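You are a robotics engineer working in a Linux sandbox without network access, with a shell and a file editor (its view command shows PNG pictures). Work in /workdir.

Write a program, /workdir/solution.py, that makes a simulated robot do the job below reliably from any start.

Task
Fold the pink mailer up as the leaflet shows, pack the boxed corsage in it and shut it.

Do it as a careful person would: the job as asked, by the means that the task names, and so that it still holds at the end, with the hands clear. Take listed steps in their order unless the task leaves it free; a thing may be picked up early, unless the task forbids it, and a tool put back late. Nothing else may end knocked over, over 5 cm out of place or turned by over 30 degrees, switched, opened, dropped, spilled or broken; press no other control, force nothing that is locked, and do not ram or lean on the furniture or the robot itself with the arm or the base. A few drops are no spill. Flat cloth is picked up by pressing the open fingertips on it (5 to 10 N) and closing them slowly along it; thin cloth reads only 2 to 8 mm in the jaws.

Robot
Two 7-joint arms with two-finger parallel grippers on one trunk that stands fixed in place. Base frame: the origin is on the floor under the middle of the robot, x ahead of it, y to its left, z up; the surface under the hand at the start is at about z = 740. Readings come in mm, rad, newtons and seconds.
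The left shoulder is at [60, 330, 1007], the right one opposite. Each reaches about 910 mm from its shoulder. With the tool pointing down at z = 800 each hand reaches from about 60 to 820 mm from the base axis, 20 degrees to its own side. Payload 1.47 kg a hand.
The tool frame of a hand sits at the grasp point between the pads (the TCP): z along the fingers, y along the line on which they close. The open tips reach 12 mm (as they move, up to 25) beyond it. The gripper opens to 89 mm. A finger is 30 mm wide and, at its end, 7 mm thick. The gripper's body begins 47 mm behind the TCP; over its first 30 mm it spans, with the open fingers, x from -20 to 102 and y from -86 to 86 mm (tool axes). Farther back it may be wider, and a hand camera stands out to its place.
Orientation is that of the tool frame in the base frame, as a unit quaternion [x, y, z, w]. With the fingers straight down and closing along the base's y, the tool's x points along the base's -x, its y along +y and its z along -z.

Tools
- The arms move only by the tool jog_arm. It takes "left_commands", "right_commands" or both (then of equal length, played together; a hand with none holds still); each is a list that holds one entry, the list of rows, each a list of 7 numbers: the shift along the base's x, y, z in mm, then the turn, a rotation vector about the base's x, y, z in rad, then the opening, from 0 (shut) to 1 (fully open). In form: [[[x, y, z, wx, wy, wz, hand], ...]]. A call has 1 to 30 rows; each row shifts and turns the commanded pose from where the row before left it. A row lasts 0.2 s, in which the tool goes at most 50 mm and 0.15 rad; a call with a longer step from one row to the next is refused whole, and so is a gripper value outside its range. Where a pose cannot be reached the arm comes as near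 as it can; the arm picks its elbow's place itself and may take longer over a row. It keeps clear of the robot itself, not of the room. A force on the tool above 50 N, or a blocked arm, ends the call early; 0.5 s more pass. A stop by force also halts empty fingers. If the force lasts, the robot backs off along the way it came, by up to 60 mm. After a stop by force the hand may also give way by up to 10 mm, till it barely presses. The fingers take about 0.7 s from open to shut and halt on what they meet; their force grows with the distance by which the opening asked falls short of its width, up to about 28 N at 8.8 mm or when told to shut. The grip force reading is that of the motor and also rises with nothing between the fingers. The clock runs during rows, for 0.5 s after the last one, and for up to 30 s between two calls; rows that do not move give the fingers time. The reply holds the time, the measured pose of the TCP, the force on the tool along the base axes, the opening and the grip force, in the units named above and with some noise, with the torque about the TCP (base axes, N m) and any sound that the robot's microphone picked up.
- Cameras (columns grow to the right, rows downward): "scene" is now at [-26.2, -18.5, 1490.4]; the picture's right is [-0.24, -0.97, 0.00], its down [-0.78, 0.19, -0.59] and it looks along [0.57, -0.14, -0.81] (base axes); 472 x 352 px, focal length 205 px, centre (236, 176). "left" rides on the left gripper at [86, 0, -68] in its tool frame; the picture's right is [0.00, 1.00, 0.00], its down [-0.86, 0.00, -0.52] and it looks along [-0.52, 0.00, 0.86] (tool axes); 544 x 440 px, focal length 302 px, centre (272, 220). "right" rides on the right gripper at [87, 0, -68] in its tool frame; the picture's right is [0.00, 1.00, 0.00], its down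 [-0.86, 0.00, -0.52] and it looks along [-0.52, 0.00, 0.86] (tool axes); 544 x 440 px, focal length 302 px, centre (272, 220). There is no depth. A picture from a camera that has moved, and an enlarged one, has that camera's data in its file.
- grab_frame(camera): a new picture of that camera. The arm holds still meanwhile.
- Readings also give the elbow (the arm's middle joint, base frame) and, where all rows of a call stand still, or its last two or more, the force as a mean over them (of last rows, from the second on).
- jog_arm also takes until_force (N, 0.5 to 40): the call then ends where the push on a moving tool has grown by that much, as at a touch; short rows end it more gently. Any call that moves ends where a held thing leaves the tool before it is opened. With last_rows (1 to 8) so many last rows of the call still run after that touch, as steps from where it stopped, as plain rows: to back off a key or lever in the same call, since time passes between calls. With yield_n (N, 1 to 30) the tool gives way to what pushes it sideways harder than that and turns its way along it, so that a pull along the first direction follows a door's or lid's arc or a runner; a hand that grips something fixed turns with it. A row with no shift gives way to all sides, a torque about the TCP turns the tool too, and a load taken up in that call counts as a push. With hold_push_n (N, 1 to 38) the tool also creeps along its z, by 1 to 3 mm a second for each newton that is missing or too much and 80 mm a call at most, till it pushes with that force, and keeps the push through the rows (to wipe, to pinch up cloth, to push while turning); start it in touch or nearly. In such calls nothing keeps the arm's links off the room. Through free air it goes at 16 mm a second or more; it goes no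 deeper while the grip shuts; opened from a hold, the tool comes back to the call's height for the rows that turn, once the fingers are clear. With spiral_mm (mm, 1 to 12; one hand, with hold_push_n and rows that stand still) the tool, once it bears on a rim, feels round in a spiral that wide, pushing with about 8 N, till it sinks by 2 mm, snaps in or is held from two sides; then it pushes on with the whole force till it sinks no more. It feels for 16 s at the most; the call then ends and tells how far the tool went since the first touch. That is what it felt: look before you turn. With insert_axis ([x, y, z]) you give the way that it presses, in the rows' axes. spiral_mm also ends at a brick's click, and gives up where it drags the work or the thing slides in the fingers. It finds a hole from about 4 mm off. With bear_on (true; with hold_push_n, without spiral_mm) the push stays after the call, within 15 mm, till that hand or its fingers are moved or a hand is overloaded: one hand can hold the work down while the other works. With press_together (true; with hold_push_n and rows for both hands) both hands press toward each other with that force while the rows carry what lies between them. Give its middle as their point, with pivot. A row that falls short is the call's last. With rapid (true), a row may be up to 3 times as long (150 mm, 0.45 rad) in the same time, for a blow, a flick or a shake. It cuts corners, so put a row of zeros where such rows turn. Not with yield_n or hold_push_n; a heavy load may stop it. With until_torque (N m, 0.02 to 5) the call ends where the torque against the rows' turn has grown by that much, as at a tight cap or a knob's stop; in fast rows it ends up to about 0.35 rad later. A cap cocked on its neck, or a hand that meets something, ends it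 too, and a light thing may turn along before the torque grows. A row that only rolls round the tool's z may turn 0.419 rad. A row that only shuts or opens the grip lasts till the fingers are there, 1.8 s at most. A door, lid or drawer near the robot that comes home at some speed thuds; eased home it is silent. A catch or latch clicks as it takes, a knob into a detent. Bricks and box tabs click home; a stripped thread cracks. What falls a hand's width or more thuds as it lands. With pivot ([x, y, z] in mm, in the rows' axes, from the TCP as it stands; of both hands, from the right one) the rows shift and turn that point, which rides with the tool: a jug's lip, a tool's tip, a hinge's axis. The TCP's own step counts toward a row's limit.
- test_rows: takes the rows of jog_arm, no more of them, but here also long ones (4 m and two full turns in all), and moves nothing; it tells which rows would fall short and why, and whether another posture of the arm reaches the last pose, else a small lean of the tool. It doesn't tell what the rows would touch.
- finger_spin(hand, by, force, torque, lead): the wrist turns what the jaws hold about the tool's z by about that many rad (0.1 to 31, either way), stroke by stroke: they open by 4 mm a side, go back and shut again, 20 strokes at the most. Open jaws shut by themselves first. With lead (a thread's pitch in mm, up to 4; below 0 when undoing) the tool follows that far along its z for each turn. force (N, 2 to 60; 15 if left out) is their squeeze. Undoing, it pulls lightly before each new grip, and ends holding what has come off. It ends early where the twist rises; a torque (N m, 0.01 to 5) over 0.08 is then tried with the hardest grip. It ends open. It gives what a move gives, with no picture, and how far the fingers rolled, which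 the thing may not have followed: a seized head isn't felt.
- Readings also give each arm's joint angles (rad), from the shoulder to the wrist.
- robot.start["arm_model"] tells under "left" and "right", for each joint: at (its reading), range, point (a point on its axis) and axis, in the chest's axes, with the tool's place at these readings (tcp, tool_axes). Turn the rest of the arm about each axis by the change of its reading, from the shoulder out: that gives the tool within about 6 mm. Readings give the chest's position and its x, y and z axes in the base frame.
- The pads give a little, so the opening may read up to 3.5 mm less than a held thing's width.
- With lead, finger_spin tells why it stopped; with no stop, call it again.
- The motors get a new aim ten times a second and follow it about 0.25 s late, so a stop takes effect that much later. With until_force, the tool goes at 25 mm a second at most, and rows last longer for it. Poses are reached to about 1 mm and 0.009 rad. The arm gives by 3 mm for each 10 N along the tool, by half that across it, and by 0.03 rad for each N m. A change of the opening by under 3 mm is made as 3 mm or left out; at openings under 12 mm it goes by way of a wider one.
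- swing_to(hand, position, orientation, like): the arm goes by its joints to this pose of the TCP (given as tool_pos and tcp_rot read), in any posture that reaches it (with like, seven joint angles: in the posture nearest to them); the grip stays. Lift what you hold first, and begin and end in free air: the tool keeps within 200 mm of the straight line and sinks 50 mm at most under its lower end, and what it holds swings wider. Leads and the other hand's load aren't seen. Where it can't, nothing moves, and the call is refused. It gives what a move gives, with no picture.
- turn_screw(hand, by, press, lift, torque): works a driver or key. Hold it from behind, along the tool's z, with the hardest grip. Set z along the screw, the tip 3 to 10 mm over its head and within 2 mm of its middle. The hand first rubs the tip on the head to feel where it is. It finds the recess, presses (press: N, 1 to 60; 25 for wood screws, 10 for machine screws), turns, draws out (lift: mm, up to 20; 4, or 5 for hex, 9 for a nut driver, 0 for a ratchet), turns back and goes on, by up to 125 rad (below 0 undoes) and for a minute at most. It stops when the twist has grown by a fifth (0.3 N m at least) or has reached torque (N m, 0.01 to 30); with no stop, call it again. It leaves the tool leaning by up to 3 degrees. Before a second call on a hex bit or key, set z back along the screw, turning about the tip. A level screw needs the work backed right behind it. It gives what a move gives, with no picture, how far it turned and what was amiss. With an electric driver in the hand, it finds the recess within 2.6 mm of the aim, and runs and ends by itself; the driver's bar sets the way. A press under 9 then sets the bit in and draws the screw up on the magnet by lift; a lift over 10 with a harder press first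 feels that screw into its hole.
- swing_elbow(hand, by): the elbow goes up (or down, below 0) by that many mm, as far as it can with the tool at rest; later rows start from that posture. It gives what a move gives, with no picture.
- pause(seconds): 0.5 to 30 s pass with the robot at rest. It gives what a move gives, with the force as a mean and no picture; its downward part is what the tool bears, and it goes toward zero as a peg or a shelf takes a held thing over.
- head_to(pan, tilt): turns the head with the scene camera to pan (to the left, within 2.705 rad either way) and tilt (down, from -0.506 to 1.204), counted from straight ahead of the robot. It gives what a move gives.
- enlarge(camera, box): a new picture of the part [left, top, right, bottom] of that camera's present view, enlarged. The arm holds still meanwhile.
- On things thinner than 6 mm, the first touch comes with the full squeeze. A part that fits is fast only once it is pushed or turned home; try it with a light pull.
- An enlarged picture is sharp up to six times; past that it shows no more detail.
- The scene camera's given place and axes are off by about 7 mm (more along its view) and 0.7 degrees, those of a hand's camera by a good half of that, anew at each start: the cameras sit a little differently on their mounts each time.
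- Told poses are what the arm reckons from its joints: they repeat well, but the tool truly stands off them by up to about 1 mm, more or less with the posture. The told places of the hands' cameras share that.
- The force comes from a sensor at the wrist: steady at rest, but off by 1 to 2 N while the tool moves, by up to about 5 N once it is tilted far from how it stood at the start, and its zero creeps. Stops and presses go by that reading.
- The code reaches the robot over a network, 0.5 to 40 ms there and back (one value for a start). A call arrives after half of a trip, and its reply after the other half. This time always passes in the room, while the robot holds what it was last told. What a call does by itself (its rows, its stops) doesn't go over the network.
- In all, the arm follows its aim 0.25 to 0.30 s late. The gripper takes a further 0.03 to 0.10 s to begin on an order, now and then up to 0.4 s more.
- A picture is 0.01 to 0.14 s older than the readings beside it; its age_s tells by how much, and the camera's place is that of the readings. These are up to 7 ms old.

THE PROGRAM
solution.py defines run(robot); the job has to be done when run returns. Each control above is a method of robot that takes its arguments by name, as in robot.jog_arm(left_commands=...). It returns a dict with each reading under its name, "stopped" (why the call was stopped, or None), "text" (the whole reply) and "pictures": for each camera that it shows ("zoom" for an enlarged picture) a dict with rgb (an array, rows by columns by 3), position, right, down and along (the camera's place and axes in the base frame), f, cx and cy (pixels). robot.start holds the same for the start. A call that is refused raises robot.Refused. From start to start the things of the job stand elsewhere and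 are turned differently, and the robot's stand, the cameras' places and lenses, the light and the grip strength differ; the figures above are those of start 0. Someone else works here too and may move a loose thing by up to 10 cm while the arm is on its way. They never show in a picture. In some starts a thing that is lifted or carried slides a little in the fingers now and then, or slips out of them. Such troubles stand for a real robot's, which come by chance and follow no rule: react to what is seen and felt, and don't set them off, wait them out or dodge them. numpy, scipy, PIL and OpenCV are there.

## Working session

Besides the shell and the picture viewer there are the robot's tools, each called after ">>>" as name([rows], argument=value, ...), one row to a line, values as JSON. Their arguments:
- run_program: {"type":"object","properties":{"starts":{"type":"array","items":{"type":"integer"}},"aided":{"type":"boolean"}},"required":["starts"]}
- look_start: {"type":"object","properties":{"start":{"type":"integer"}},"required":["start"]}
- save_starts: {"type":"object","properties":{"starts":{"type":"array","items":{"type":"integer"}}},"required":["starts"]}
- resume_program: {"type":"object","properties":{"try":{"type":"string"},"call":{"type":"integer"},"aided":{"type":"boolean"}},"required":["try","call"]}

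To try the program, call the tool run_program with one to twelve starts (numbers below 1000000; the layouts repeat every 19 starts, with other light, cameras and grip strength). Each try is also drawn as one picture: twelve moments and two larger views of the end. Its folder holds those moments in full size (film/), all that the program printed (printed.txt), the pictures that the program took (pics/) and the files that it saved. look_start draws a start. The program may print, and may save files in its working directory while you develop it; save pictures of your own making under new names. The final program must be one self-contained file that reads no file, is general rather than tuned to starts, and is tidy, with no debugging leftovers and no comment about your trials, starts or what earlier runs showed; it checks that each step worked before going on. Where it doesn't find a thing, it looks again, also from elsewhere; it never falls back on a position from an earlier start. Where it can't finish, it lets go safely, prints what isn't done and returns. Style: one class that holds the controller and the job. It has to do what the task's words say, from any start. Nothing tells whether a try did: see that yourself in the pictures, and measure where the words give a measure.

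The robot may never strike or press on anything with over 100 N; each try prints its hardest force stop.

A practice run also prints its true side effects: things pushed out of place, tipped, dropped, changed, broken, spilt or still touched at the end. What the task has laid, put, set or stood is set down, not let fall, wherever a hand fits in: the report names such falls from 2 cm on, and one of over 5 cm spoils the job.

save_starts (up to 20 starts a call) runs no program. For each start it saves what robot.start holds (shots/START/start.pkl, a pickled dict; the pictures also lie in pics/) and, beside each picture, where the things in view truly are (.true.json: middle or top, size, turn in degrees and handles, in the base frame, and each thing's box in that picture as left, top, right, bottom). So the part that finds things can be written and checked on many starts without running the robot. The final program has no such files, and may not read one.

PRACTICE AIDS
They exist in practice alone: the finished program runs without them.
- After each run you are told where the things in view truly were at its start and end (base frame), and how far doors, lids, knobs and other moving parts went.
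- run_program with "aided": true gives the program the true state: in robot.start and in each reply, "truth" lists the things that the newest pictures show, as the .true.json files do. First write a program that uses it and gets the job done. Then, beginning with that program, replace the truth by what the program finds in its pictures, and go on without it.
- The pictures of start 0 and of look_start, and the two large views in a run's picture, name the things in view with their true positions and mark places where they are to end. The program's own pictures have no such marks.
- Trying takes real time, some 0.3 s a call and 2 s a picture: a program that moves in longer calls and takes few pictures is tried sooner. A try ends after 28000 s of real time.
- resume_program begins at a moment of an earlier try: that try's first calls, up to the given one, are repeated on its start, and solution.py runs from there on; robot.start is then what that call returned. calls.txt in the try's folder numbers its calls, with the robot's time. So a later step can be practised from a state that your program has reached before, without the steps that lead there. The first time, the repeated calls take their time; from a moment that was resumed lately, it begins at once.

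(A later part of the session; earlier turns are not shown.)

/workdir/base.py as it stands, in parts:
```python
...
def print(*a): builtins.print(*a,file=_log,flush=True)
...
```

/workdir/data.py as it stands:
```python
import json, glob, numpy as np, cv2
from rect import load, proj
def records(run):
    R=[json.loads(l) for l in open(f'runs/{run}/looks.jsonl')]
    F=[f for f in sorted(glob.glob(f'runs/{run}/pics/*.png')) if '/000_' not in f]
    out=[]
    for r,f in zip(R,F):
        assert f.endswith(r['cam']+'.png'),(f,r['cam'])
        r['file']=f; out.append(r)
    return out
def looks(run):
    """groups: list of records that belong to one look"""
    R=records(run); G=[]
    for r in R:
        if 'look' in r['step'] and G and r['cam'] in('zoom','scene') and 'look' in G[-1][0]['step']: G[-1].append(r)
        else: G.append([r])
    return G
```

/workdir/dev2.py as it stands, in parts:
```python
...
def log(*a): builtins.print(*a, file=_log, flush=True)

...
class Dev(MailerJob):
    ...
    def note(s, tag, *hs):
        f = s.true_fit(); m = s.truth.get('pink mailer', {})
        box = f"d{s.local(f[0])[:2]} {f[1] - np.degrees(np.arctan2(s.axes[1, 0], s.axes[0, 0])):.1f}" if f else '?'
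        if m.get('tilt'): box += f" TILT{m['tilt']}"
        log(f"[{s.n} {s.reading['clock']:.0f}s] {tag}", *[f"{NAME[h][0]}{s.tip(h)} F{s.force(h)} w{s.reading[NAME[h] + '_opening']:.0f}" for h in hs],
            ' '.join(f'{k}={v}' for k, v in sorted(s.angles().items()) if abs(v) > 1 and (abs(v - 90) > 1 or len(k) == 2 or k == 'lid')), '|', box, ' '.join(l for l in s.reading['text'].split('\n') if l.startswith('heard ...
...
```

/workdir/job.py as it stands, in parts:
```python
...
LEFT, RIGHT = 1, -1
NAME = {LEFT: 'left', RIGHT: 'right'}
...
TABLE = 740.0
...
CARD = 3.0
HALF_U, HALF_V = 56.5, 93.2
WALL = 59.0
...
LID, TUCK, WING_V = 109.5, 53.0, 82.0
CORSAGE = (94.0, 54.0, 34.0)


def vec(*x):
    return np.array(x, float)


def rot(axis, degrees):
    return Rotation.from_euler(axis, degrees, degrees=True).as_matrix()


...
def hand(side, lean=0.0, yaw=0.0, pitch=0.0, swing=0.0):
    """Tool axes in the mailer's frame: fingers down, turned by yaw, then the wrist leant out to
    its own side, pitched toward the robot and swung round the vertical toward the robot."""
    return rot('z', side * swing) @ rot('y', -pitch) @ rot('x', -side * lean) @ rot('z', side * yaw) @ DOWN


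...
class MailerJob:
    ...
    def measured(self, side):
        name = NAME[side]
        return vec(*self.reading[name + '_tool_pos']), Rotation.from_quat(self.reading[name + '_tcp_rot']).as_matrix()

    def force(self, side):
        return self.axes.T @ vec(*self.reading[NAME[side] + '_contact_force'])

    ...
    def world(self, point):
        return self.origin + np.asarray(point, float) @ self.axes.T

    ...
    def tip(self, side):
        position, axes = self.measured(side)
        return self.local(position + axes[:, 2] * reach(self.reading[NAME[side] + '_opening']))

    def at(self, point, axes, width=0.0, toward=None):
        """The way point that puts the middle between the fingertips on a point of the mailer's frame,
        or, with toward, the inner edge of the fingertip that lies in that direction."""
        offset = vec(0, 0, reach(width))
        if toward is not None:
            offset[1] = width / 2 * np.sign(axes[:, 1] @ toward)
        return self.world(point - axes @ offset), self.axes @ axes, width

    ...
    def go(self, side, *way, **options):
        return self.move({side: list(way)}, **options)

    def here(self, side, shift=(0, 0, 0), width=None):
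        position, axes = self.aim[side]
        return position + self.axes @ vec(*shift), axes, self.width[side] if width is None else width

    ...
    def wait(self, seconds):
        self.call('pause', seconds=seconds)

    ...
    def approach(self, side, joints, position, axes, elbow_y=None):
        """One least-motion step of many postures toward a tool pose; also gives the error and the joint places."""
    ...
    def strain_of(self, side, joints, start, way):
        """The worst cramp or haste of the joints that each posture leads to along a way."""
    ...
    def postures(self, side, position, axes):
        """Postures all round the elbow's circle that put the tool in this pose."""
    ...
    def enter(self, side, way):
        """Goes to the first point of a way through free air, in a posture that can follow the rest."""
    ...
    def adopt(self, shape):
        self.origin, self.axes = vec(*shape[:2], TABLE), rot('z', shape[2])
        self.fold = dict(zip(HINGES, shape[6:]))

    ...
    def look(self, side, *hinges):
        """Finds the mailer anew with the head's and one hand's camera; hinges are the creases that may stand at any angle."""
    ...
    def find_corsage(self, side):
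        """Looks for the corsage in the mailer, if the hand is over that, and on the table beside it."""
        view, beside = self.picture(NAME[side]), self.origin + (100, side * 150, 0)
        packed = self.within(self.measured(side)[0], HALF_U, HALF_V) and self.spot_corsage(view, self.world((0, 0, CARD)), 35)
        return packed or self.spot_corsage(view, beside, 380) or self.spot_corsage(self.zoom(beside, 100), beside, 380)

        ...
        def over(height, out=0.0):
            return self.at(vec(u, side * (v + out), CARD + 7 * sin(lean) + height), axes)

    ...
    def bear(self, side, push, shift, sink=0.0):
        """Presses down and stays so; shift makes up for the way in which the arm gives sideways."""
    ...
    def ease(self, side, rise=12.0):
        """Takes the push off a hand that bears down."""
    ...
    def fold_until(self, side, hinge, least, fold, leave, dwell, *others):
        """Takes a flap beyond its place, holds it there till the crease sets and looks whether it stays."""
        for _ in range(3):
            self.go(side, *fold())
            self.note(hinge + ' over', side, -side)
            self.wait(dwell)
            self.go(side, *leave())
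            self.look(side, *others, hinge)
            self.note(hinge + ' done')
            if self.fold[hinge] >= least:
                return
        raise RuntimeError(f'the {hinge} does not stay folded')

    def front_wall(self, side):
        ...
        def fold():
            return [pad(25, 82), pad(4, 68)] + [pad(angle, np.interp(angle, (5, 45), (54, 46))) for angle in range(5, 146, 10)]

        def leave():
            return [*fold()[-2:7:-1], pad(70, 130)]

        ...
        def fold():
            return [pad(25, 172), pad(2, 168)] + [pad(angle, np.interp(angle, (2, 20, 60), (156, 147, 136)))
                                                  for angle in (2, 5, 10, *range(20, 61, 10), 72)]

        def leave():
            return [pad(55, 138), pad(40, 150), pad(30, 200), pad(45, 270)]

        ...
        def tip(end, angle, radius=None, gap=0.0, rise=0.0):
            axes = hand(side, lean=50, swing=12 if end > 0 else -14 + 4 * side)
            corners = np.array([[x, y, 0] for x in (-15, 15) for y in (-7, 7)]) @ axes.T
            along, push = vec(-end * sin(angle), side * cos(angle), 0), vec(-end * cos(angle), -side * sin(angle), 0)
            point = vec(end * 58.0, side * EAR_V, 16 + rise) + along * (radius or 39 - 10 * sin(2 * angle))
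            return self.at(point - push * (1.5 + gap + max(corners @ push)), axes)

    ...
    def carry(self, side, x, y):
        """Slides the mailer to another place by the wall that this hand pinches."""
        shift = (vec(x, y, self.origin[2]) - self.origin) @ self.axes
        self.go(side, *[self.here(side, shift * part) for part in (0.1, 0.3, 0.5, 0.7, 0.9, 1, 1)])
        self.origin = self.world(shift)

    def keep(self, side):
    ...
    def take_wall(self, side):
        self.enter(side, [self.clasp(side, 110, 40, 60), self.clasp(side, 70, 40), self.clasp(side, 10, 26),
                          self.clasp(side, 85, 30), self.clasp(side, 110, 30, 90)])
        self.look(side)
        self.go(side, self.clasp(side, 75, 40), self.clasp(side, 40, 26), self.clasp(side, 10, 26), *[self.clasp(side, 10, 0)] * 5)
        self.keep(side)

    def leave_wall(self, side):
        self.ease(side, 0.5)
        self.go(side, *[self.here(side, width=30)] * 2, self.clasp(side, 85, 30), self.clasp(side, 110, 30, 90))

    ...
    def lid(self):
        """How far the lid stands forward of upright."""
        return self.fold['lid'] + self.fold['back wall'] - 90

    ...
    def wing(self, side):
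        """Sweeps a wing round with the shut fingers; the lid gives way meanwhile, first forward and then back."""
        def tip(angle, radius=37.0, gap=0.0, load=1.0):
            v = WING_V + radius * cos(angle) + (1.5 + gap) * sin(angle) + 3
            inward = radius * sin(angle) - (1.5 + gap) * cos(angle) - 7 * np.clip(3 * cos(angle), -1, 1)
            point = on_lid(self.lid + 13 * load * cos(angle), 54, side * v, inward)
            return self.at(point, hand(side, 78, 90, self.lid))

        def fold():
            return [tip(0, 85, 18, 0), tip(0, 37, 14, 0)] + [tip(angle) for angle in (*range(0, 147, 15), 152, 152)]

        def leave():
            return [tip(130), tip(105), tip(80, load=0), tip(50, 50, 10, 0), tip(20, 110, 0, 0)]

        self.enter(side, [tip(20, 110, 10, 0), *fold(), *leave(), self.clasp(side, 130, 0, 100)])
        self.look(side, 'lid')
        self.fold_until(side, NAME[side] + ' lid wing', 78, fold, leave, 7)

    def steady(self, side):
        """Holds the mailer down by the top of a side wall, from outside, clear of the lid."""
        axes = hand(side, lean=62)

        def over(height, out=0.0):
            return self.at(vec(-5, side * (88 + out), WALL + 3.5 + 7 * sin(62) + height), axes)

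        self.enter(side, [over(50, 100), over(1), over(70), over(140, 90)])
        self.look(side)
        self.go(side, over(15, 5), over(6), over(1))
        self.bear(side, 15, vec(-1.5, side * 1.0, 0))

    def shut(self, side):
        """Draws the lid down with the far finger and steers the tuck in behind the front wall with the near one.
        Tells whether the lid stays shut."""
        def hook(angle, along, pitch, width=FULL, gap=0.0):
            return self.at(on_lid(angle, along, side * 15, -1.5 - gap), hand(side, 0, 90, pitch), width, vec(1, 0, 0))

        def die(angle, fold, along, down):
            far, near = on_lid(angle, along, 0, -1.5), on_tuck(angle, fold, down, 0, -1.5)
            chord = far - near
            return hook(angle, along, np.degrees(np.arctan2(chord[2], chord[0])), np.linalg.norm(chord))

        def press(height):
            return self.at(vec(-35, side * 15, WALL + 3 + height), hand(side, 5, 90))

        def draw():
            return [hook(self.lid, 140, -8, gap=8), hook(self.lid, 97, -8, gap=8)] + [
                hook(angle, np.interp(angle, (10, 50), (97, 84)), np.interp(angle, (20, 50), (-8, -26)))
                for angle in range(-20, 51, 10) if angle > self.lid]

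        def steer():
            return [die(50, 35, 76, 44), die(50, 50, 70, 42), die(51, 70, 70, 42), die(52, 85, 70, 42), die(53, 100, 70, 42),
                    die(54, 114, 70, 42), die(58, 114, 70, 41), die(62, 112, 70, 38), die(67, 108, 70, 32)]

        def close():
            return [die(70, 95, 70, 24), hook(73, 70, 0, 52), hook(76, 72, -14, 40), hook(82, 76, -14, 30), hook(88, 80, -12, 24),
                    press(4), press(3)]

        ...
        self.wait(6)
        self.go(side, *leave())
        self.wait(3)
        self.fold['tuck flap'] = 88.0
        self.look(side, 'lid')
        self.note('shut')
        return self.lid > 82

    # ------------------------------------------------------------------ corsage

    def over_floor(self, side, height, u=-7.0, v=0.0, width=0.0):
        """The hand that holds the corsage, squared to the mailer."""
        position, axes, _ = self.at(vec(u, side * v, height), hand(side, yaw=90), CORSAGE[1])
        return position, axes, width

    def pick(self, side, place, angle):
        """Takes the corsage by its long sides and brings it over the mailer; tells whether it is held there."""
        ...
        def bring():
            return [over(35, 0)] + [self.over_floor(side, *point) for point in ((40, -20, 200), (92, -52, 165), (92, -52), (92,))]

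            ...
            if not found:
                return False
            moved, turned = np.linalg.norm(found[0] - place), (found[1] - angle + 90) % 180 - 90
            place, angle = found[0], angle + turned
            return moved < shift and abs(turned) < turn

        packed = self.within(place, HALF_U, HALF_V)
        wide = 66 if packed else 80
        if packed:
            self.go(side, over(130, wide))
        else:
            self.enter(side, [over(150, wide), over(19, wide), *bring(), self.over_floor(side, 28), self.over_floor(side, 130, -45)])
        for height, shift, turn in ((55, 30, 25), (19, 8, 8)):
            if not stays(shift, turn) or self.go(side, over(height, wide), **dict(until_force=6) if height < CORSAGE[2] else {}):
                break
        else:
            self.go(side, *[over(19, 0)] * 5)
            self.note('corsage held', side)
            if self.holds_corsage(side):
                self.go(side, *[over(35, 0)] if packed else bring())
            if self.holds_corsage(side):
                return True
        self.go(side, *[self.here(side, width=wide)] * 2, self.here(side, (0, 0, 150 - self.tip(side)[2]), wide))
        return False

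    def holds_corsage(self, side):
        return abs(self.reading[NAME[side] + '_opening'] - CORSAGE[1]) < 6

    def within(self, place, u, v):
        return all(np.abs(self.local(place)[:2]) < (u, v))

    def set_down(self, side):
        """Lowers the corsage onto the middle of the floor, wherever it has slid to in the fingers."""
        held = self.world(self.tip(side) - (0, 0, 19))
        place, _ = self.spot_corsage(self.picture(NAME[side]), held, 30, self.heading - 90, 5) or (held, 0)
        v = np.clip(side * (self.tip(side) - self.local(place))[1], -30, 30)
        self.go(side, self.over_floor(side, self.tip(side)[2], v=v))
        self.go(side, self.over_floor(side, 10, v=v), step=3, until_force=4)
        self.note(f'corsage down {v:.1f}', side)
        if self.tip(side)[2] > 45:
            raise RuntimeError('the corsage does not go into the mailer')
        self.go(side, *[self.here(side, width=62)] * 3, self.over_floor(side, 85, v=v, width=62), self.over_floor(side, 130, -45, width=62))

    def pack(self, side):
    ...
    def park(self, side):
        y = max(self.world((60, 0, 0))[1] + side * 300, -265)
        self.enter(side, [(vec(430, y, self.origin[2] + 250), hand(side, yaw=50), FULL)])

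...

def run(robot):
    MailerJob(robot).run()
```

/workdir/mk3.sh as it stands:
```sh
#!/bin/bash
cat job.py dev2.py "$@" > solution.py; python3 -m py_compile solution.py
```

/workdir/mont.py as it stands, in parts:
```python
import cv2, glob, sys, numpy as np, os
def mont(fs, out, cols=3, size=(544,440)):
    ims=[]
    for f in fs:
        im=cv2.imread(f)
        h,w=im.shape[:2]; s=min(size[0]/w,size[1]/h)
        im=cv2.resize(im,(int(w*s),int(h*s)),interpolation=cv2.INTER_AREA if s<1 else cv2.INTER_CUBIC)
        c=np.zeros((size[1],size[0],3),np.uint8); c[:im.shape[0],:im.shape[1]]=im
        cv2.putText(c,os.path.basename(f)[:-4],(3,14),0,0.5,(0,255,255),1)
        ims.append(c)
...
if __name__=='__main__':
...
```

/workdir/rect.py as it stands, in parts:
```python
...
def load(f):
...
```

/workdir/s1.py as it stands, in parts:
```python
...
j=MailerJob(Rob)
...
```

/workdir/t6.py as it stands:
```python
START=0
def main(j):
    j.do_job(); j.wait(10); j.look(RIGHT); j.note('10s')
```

```bash
cd /workdir && python3 - <<'E'
s=open('job.py').read()
def rep(a,b,n=1):
    global s
    assert s.count(a)==n,(a,s.count(a)); s=s.replace(a,b)
rep("(*range(0, 147, 15), 152, 152)]","(*range(0, 151, 15), 158, 158)]")
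rep("' lid wing', 78, fold","' lid wing', SQUARE, fold")
rep("CORSAGE = (94.0, 54.0, 34.0)\n","CORSAGE = (94.0, 54.0, 34.0)\nSQUARE = 85.0\n")
a=s.index("    def steady("); b=s.index("    def shut(")
s=s[:a]+'''    def level(self, side, height, out=0.0):
        """The hand lying level beside the mailer, with the edge of its shut fingers over the top of a side wall."""
        return self.at(vec(5, side * (88.5 + out), WALL + CARD + 15 + height), hand(side, 86, 90))

    def is_shut(self, side):
        """Looks at the lid from the side, where its angle shows."""
        self.enter(side, [self.level(side, 45, 130), self.level(side, 1)])
        self.look(side, 'lid')
        self.note('side look')
        return self.lid > SQUARE

    def steady(self, side):
        """Holds the mailer down by the top of a side wall, clear of the lid."""
        self.go(side, self.level(side, 25, 15))
        self.look(side)
        self.go(side, self.level(side, 6), self.level(side, 1))
        self.bear(side, 22, vec(0, 0, 0))
        self.note('steady', side)

'''+s[b:]
rep('''steers the tuck in behind the front wall with the near one.
        Tells whether the lid stays shut."""''','''steers the tuck in behind the front wall with the near one.
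        Leaves off if the other hand loses its hold or the lid catches."""''')
a=s.index("        def leave():\n            return [press(30)"); b=s.index("    # ------------------------------------------------------------------ corsage")
s=s[:a]+'''        away = self.at(vec(-20, side * 160, 170), hand(side, 10, 90))
        self.enter(side, [hook(-25, 180, -5, gap=-10), *draw(), *steer(), *close(), press(30), away])
        self.look(side)
        way, idle = draw(), self.force(side)
        for part in [way[first:first + 2] for first in range(0, len(way), 2)] + [steer(), close()]:
            if self.tip(-side)[2] < WALL + 10 or np.linalg.norm(self.force(side) - idle) > 9:
                self.go(side, self.here(side, (0, 0, 230 - self.tip(side)[2])))
                self.note('left off', side, -side)
                break
            self.go(side, *part)
            self.note('closing', side, -side)
        else:
            self.go(side, press(-5), step=2, until_force=5)
            self.note('home', side, -side)
            self.wait(6)
            self.go(side, press(30))
            self.fold['tuck flap'] = 88.0
        self.go(side, away)
        self.ease(-side)
        self.go(-side, self.level(-side, 20, 30))
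        self.wait(3)

    def finish(self):
        """Shuts the lid, after folding again any wing that has been bent outward."""
        for _ in range(4):
            self.park(RIGHT)
            if self.is_shut(LEFT):
                return
            bent = [side for side in NAME if self.fold[NAME[side] + ' lid wing'] < SQUARE and self.lid < -10]
            for side in bent:
                self.take_wall(-side)
                self.wing(side)
                self.leave_wall(-side)
            if not bent:
                self.steady(LEFT)
                self.shut(RIGHT)
        if not self.is_shut(LEFT):
            raise RuntimeError('the lid does not stay shut')

'''+s[b:]
a=s.index("        for _ in range(3):\n            self.steady(LEFT)"); b=s.index("\n\ndef run(robot)")
s=s[:a]+"        self.finish()\n"+s[b:]
rep('''        if packed:
            self.go(side, over(130, wide))
        else:
''','''        if packed:
            self.go(side, over(130, wide))
        else:
            if self.over_mailer(side):
                self.go(side, self.over_floor(side, 150, -52, 200, wide))
''')
rep('''        self.go(side, *[self.here(side, width=wide)] * 2, self.here(side, (0, 0, 150 - self.tip(side)[2]), wide))
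        return False
''','''        self.withdraw(side, wide)
        return False

    def withdraw(self, side, width):
        """Opens the fingers and raises the hand, keeping clear of the lid."""
        u, _, z = self.tip(side)
        self.go(side, *[self.here(side, width=width)] * 3, self.here(side, (0, 0, max(0, 85 - z)), width),
                self.here(side, ((-45 - u) * self.over_mailer(side), 0, 135 - z), width))

    def over_mailer(self, side):
        return self.within(self.measured(side)[0], HALF_U + 10, HALF_V + 40)
''')
rep("packed = self.within(self.measured(side)[0], HALF_U, HALF_V) and self.spot","packed = self.over_mailer(side) and self.spot")
rep('''        self.go(side, *[self.here(side, width=62)] * 3, self.over_floor(side, 85, v=v, width=62), self.over_floor(side, 130, -45, width=62))
''','''        self.withdraw(side, 62)
''')
rep('''        """Slides the mailer to another place by the wall that this hand pinches."""
        shift = (vec(x, y, self.origin[2]) - self.origin) @ self.axes
        self.go(side, *[self.here(side, shift * part) for part in (0.1, 0.3, 0.5, 0.7, 0.9, 1, 1)])
        self.origin = self.world(shift)
''','''        """Slides the mailer to another place and squares it, by the wall that this hand pinches."""
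        (position, axes, width), goal = self.here(side), vec(x, y, TABLE)
        way = []
        for part in (0.1, 0.3, 0.5, 0.7, 0.9, 1, 1):
            turn = rot('z', -self.heading * part)
            way.append((self.origin + (goal - self.origin) * part + turn @ (position - self.origin), turn @ axes, width))
        self.go(side, *way)
        self.origin, self.axes = goal, np.eye(3)
''')
open('job.py','w').write(s)
E
cat > t7.py <<'E'
START=int(open('/workdir/.start').read()) if False else __START__
RUN='__RUN__'
def restore(j, S):
    j.adopt(np.array(S['shape'])); j.mounts=np.array(S['mounts']); j.knowledge=np.array(S['knowledge'])
    sc={k:np.array(v) for k,v in S['scene'].items()}
    j.scene=dict(sc,camera=0,nudge=np.zeros(6),red=np.zeros((352,472)))
E
cat > mk4.sh <<'E'
#!/bin/bash
# ./mk4.sh RUN CALL 'python body of main(j)'  -> dev build that resumes with the state of the last look before CALL
python3 - "$@" <<'P'
import sys,json
run,n,body=sys.argv[1],int(sys.argv[2]),sys.argv[3]
S=[s for s in map(json.loads,open(f'runs/{run}/shapes.jsonl')) if s['n']<=n][-1]
open('t7.py','w').write(f'''START={n}
S={S!r}
def main(j):
    j.adopt(np.array(S['shape'])); j.mounts=np.array(S['mounts']); j.knowledge=np.array(S['knowledge'])
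    j.scene=dict({{k:np.array(v) for k,v in S['scene'].items()}},camera=0,nudge=np.zeros(6),red=np.zeros((352,472)))
    {body}
''')
P
./mk3.sh t7.py
E
chmod +x mk4.sh; grep -n "tuck flap done" runs/084_start196/log.txt | cut -c1-60; python3 - <<'E'
import json
for l in open('/workdir/runs/084_start196/q.jsonl'):
    r=json.loads(l)
    if 258<=r['n']<=268: print(r['n'],r['tool'],list(r['kw'])[:2],r['clock'])
E
grep -n "wing" runs/084_start196/log.txt | cut -c1-60; sed -n '1,3p;300,312p' runs/084_start196/calls.txt | cut -c1-100
```

```text
66:[246 400s] tuck flap done bw=91 fw=90 lid=-27 tf=58 | d[-
258 jog_arm ['right_commands'] 428.5
259 jog_arm ['right_commands'] 430.2
260 jog_arm ['right_commands', 'hold_push_n'] 431.8
261 jog_arm ['right_commands', 'hold_push_n'] 433.0
262 jog_arm ['left_commands'] 434.2
263 jog_arm ['left_commands'] 436.6
264 jog_arm ['left_commands'] 440.6
267 jog_arm ['left_commands'] 445.8
268 pause ['seconds'] 453.3
67:[250 411s] right lid wing over r[ 68.2 -53.4 118.4] F[-1.
68:[254 420s] right lid wing done bw=89 fw=90 lid=-27 rlw=88
69:[267 446s] left lid wing over l[ 69.8  51.7 118.5] F[-0.2
70:[271 455s] left lid wing done bw=89 fw=90 lid=-27 llw=88 
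1 1.3 s head_to
2 1.3 s grab_frame
3 4.0 s jog_arm
300 498.7 s grab_frame
301 503.0 s jog_arm
302 506.6 s jog_arm
303 509.4 s jog_arm
304 510.9 s jog_arm
305 512.1 s jog_arm
306 513.7 s jog_arm
307 520.2 s pause
308 522.6 s jog_arm
309 526.1 s pause
310 526.1 s enlarge
311 526.2 s grab_frame
312 529.8 s jog_arm
```

```bash
cd /workdir && cat > s3.py <<'E'
from s1 import *
j.origin=vec(415,138,740); j.axes=np.eye(3)
way=[j.level(LEFT,45,130),j.level(LEFT,1)]
J=j.postures(LEFT,*way[0][:2]); st=j.strain_of(LEFT,J,way[0][:2],way)
for b in np.argsort(st)[:5]:
    q=J[b:b+1]
    for _ in range(10): q,e,pl=j.approach(LEFT,q,*way[1][:2])
    print(round(st[b],2),np.degrees(J[b]).round(),np.degrees(q[0]).round(),pl[0,3:]-(0,0,740))
print(way[1])
E
python3 s3.py | tr -d '\n' | sed 's/]]/]]\n/g'; ./mk4.sh 084_start196 264 "j.aim={h:j.measured(h) for h in NAME}; j.width={LEFT:30,RIGHT:0}; j.strain[RIGHT]=vec(-2,-3,-7.6); j.wing(LEFT); j.leave_wall(RIGHT); j.pack(RIGHT); j.finish(); j.note('end')"
```

```text
0.25 [  98.  -46. -136.  119.   33.   87. -142.] [ 106.  -49. -132.  133.   41.   67. -149.] [[164.4 555.4 431.2] [381.2 492.4 162.1] [381.2 492.4 162.1] [420.  400.1  90.1]]
0.25 [ -82.   46.   44.  119.   33.   87. -142.] [ -74.   49.   48.  133.   41.   67. -149.] [[164.4 555.4 431.2] [381.2 492.4 162.1] [381.2 492.4 162.1] [420.  400.1  90.1]]
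0.27 [ -92.   54.   54.  120.   25.   82. -135.] [ -84.   59.   56.  134.   31.   60. -141.] [[133.2 588.9 394.6] [372.1 492.8 155.8] [372.1 492.8 155.8] [420.  400.1  90.1]]
0.27 [  88.  -54. -126.  120.   25.   82. -135.] [  96.  -59. -124.  134.   31.   60. -141.] [[133.1 588.9 394.5] [372.1 492.8 155.8] [372.1 492.8 155.8] [420.  400.1  90.1]]
0.52 [ 109.  -40. -148.  118.   39.   92. -148.] [ 117.  -42. -142.  132.   49.   74. -155.] [[191.4 519.6 455.4] [388.3 492.1 165.8] [388.3 492.1 165.8] [420.  400.1  90.1]]
(array([420. , 250.7, 819.7]), array([[-0. , -1. ,  0. ],       [-0.1,  0. , -1. ],       [ 1. , -0. , -0.1]]
), 0.0)
```

>>> resume_program(try="runs/084_start196", call=264, aided=true)

```text
start 196: the program ran to its end; ended at 533 s after 59 calls; force stops 0; side effects: none; picture: runs/085_start196/film.png
truly, at the start (base frame, mm): pink mailer middle [358.0, -1.0, 741.0], turned -65.0 degrees; boxed corsage middle [480.0, -274.0, 757.0], turned 47.0 degrees; pink mailer inside top [362.0, 1.0, 743.0], turned -65.0 degrees; pink mailer right inner wall middle [437.0, -171.0, 741.0], turned to 0.0 degrees (shut 90.0, open 0.0); pink mailer right wall top middle [423.0, -142.0, 741.0], turned to 0.0 degrees (shut 90.0, open 0.0); pink mailer left lid wing middle [470.0, 165.0, 741.0], turned to 0.0 degrees (shut 90.0, open 0.0); pink mailer left back ear middle [387.0, 139.0, 741.0], turned to 0.0 degrees (shut 90.0, open 0.0); pink mailer right outer wall middle [409.0, -112.0, 741.0], turned to -0.0 degrees (shut 90.0, open 0.0); pink mailer right front ear middle [329.0, -140.0, 741.0], turned to -0.0 degrees (shut 90.0, open 0.0); pink mailer lid middle [513.0, 71.0, 741.0], turned to -0.0 degrees (shut 90.0, open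 0.0); pink mailer back wall middle [436.0, 35.0, 741.0], turned to -0.0 degrees (shut 90.0, open 0.0); pink mailer left outer wall middle [306.0, 111.0, 741.0], turned to -0.0 degrees (shut 90.0, open 0.0); pink mailer left wall top middle [293.0, 141.0, 741.0], turned to 0.0 degrees (shut 90.0, open 0.0); pink mailer tuck flap middle [586.0, 104.0, 741.0], turned to -0.0 degrees (shut 90.0, open 0.0); pink mailer right back ear middle [483.0, -70.0, 741.0], turned to 0.0 degrees (shut 90.0, open 0.0); pink mailer left inner wall middle [279.0, 170.0, 741.0], turned to 0.0 degrees (shut 90.0, open 0.0)
truly, at the end (base frame, mm): pink mailer left wall top middle [416.0, 229.0, 801.0], turned to 89.7 degrees (shut 90.0, open 0.0); pink mailer left outer wall middle [416.0, 232.0, 771.0], turned to 89.5 degrees (shut 90.0, open 0.0); pink mailer left inner wall middle [416.0, 225.0, 772.0], turned to 89.6 degrees (shut 90.0, open 0.0); pink mailer left lid wing middle [417.0, 220.0, 777.0], turned to 91.0 degrees (shut 90.0, open 0.0); pink mailer lid middle [418.0, 139.0, 798.0], turned to 91.3 degrees (shut 90.0, open 0.0); pink mailer back wall middle [474.0, 140.0, 771.0], turned to 91.0 degrees (shut 90.0, open 0.0); pink mailer tuck flap middle [364.0, 137.0, 770.0], turned to 88.2 degrees (shut 90.0, open 0.0); pink mailer front wall middle [361.0, 137.0, 771.0], turned to 89.3 degrees (shut 90.0, open 0.0); pink mailer right wall top middle [420.0, 48.0, 801.0], turned to 88.3 degrees (shut 90.0, open 0.0); pink mailer right outer wall middle [420.0, 45.0, 771.0], turned to 89.5 degrees (shut 90.0, open 0.0); pink mailer right lid wing middle [420.0, 56.0, 777.0], turned to 89.0 degrees (shut 90.0, open 0.0); pink mailer right inner wall middle [420.0, 52.0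, 772.0], turned to 91.0 degrees (shut 90.0, open 0.0); pink mailer right front ear middle [388.0, 48.0, 770.0], turned to 89.5 degrees (shut 90.0, open 0.0); mailer leaflet middle [828.0, -67.0, 873.0], turned -109.0 degrees
truly, parts that move: pink mailer right inner wall turns from 90 (shut) to 0 (open) degrees: 0 at the start, 0 to 134 on the way, 91 at the end; pink mailer right wall top turns from 90 (shut) to 0 (open) degrees: 0 at the start, 0 to 94.9 on the way, 88.3 at the end; pink mailer left lid wing turns from 90 (shut) to 0 (open) degrees: 0 at the start, -0.7 to 155.1 on the way, 91 at the end; pink mailer left back ear turns from 90 (shut) to 0 (open) degrees: 0 at the start, -3.6 to 157.6 on the way, 89.5 at the end; pink mailer right outer wall turns from 90 (shut) to 0 (open) degrees: -0 at the start, -0.1 to 90.6 on the way, 89.5 at the end; pink mailer right front ear turns from 90 (shut) to 0 (open) degrees: -0 at the start, -8.6 to 156.8 on the way, 89.5 at the end; pink mailer lid turns from 90 (shut) to 0 (open) degrees: -0 at the start, -54.2 to 91.3 on the way, 91.3 at the end; pink mailer back wall turns from 90 (shut) to 0 (open) degrees: -0 at the start, -0 to 137.1 on the way, 91 at the end
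```

```bash
cd /workdir && cat > lg.sh <<'E'
#!/bin/bash
# ./lg.sh RUN 'from-regex' [n] : compact log
sed -n "/$2/,\$p" runs/$1/log.txt | sed -E 's/np.float64//g; s/\b(bw|fw)=(89|90|91) //g; s/\b[lr]iw=9[123] //g; s/\b[lr]wt=8[678] //g; s/ +/ /g; s/([0-9]\.[0-9]{2})[0-9]+/\1/g; s/array//' | cut -c1-170 | head -${3:-40}
E
chmod +x lg.sh; ./lg.sh 085_start196 'wing over'; python3 - <<'E'
from data import *
from mont import mont
R=records('085_start196')
mont([r['file'] for r in R if r['cam']=='left'][-3:]+[R[-2]['file']],'pics/z.png',4,(400,324))
E
```

```text
[268 447s] left lid wing over l[ 74.4 51.9 117.1] F[-0.5 1.9 0.8] w0 r[-11.2 -90.9 8.1] F[-1.5 -2.8 20.5] w10 lid=-39 llw=155 tf=58 | d[ 1.2 -0.4] -0.5 TILT1 
[272 456s] left lid wing done lid=-27 rlw=88 | d[ 0.4 -0.8] -0.1 TILT1 
[274 461s] plan right stay 2.82 best 0.82+0.34 [ 6. -12. 17. 125. 4. 66. -159.] rlw=88 | d[-2. 0.3] 1.1 
 SPOT 277 [ 480.3 -273.2 740. ] -134 2.33 (([0.3, 0.8, 0. ]), (-1.0))
[277 465s] corsage at [ 59.6 -412.1 0. ] lid=-27 rlw=88 tf=58 | d[-2. 0.3] 1.0 
[277 465s] plan right stay 1.16 best 0.92+0.00 [-75. -25. 77. 130. 29. 59. -60.] lid=-27 rlw=88 tf=58 | d[-2. 0.3] 1.0 
 SPOT 280 [ 481.3 -273.2 740. ] -135 3.14 (([1.3, 0.8, 0. ]), (-2.0))
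 SPOT 282 [ 479.3 -273.7 740. ] -136 2.78 (([-0.7, 0.3, 0. ]), (-3.0))
[284 474s] corsage held r[ 58.1 -412.5 21. ] F[-0.6 -0.1 0. ] w54 lid=-27 rlw=88 tf=58 | d[-2.2 0.2] 0.9 
 SPOT 286 [411.9 146.4 814.1] -83.86 2.25 (([-0.1, 6.4, 2.1]), (6.13))
[288 485s] corsage down 7.5 r[-7.5 -7.9 23.7] F[-0.4 -0.3 0.4] w54 lid=-27 | d[-2. 0.3] 1.0 
 SPOT 290 [413.3 126.3 743. ] -91 2.83 (([ 1.3, -4.7, 0. ]), (-1.0))
[290 487s] corsage at [ -6.5 -12.5 3. ] lid=-27 rlw=88 tf=58 | d[-2.1 0.3] 1.1 
[290 487s] plan right stay 3.70 best 0.36+0.00 [ -47. -30. 61. 125. 27. 73. -128.] lid=-27 rlw=88 tf=58 | d[-2.1 0.3] 1.1 
[295 492s] side look lid=-27 rlw=88 tf=58 | d[-0. -0.5] -0.1 
[301 499s] steady l[ 5.6 88.5 76.9] F[ 1. 2. 21.6] w0 lid=-27 rlw=88 tf=58 | d[-0.2 -0.5] -0.1 
[305 503s] closing r[ 65.1 -15. 149.4] F[-0.3 0.3 -0.7] w89 l[ 5. 88.8 76.8] F[ 1.8 1.3 21.4] w0 lid=-27 rlw=88 tf=58 | d[-0.7 -0.1] -0.1 
[306 504s] closing r[ 31.2 -15.6 161.8] F[ 0.1 0.3 -1. ] w89 l[ 5. 88.8 76.9] F[ 2.1 1.3 21. ] w0 lid=-11 rlw=88 tf=58 | d[-0.7 -0.1] -0.1 
[307 505s] closing r[ -2.6 -14.7 162.6] F[ 0.7 -0.3 -0.3] w89 l[ 5. 88.8 76.8] F[ 1.4 1.7 21.2] w0 lid=7 rlw=88 tf=58 | d[-0.7 -0.1] -0.1 
[308 506s] closing r[-29.7 -15.1 150.4] F[1.4 0.3 0.1] w89 l[ 5. 88.7 76.9] F[ 1.2 1.4 21.6] w0 lid=26 rlw=88 tf=58 | d[-0.7 -0.1] -0.1 
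[309 507s] closing r[-46.8 -14.6 137. ] F[ 0.4 -0.3 2.1] w89 l[ 5. 88.7 76.9] F[ 1. 1.5 21.6] w0 lid=46 rlw=88 tf=57 | d[-0.7 -0.1] -0.1 
[310 510s] closing r[-28.3 -14.2 82.9] F[-1.8 -0.4 3.7] w46 l[ 5. 88.7 76.9] F[ 1.4 1.2 21.4] w0 lid=62 rlw=88 tf=108 | d[-0.7 -0.2] -0.1 
STOP 311 stopped in row 11 (right hand): the held thing left the tool; the commanded pose is now the measured one
[311 513s] closing r[-35.5 -15.3 65.1] F[-0.6 0. 0. ] w0 l[ 5.1 88.5 76.8] F[-0.8 2.1 21.7] w0 lid=88 tf=92 | d[-0.5 -0.4] 0.2 
STOP 312 stopped in row 1 (right hand): the held thing left the tool; the commanded pose is now the measured one
[313 515s] home r[-35.4 -15.8 59.6] F[0. 0. 0.3] w0 l[ 5. 88.5 76.7] F[-0.5 2.1 21.7] w0 lid=91 tf=88 | d[-0.5 -0.4] 0.2 
[323 533s] side look lid=91 tf=88 | d[-0.1 -1. ] 0.0 
[323 533s] end lid=91 tf=88 | d[-0.1 -1. ] 0.0 
errs [0. 0.5 0. ] [0.4 0.2 0.1]
real 225
```

View /workdir/pics/z.png

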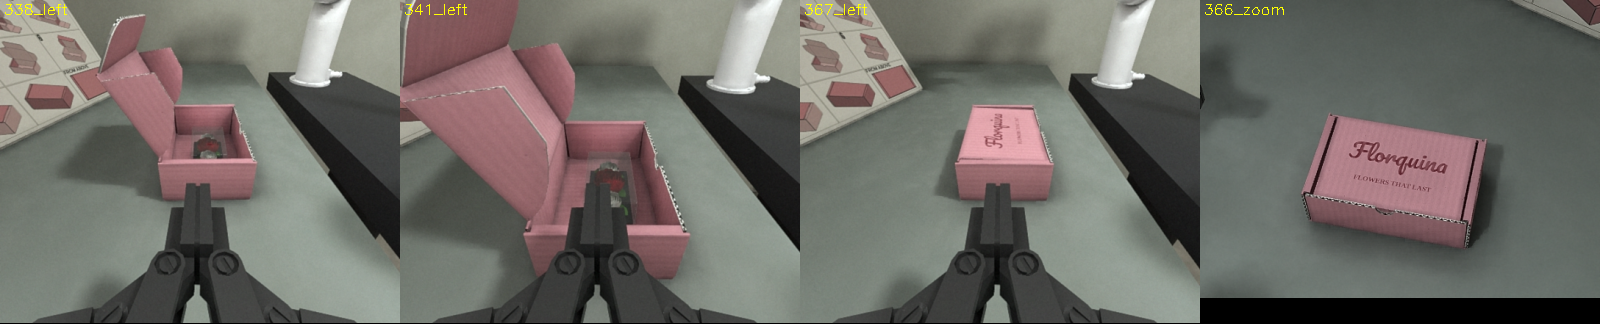

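```bash
cd /workdir && python3 - <<'E'
s=open('job.py').read()
def rep(a,b,n=1):
    global s
    assert s.count(a)==n,(a,s.count(a)); s=s.replace(a,b)
rep('''                self.go(side, *[over(35, 0)] if packed else bring())
            if self.holds_corsage(side):
''','''                self.go(side, *bring()[:1 if packed else 3])
            if self.holds_corsage(side) and not packed:
                self.look(side)
                self.go(side, *bring()[3:])
            if self.holds_corsage(side):
''')
open('job.py','w').write(s)
E
./mk3.sh t6.py
```

```text
(no output)
```

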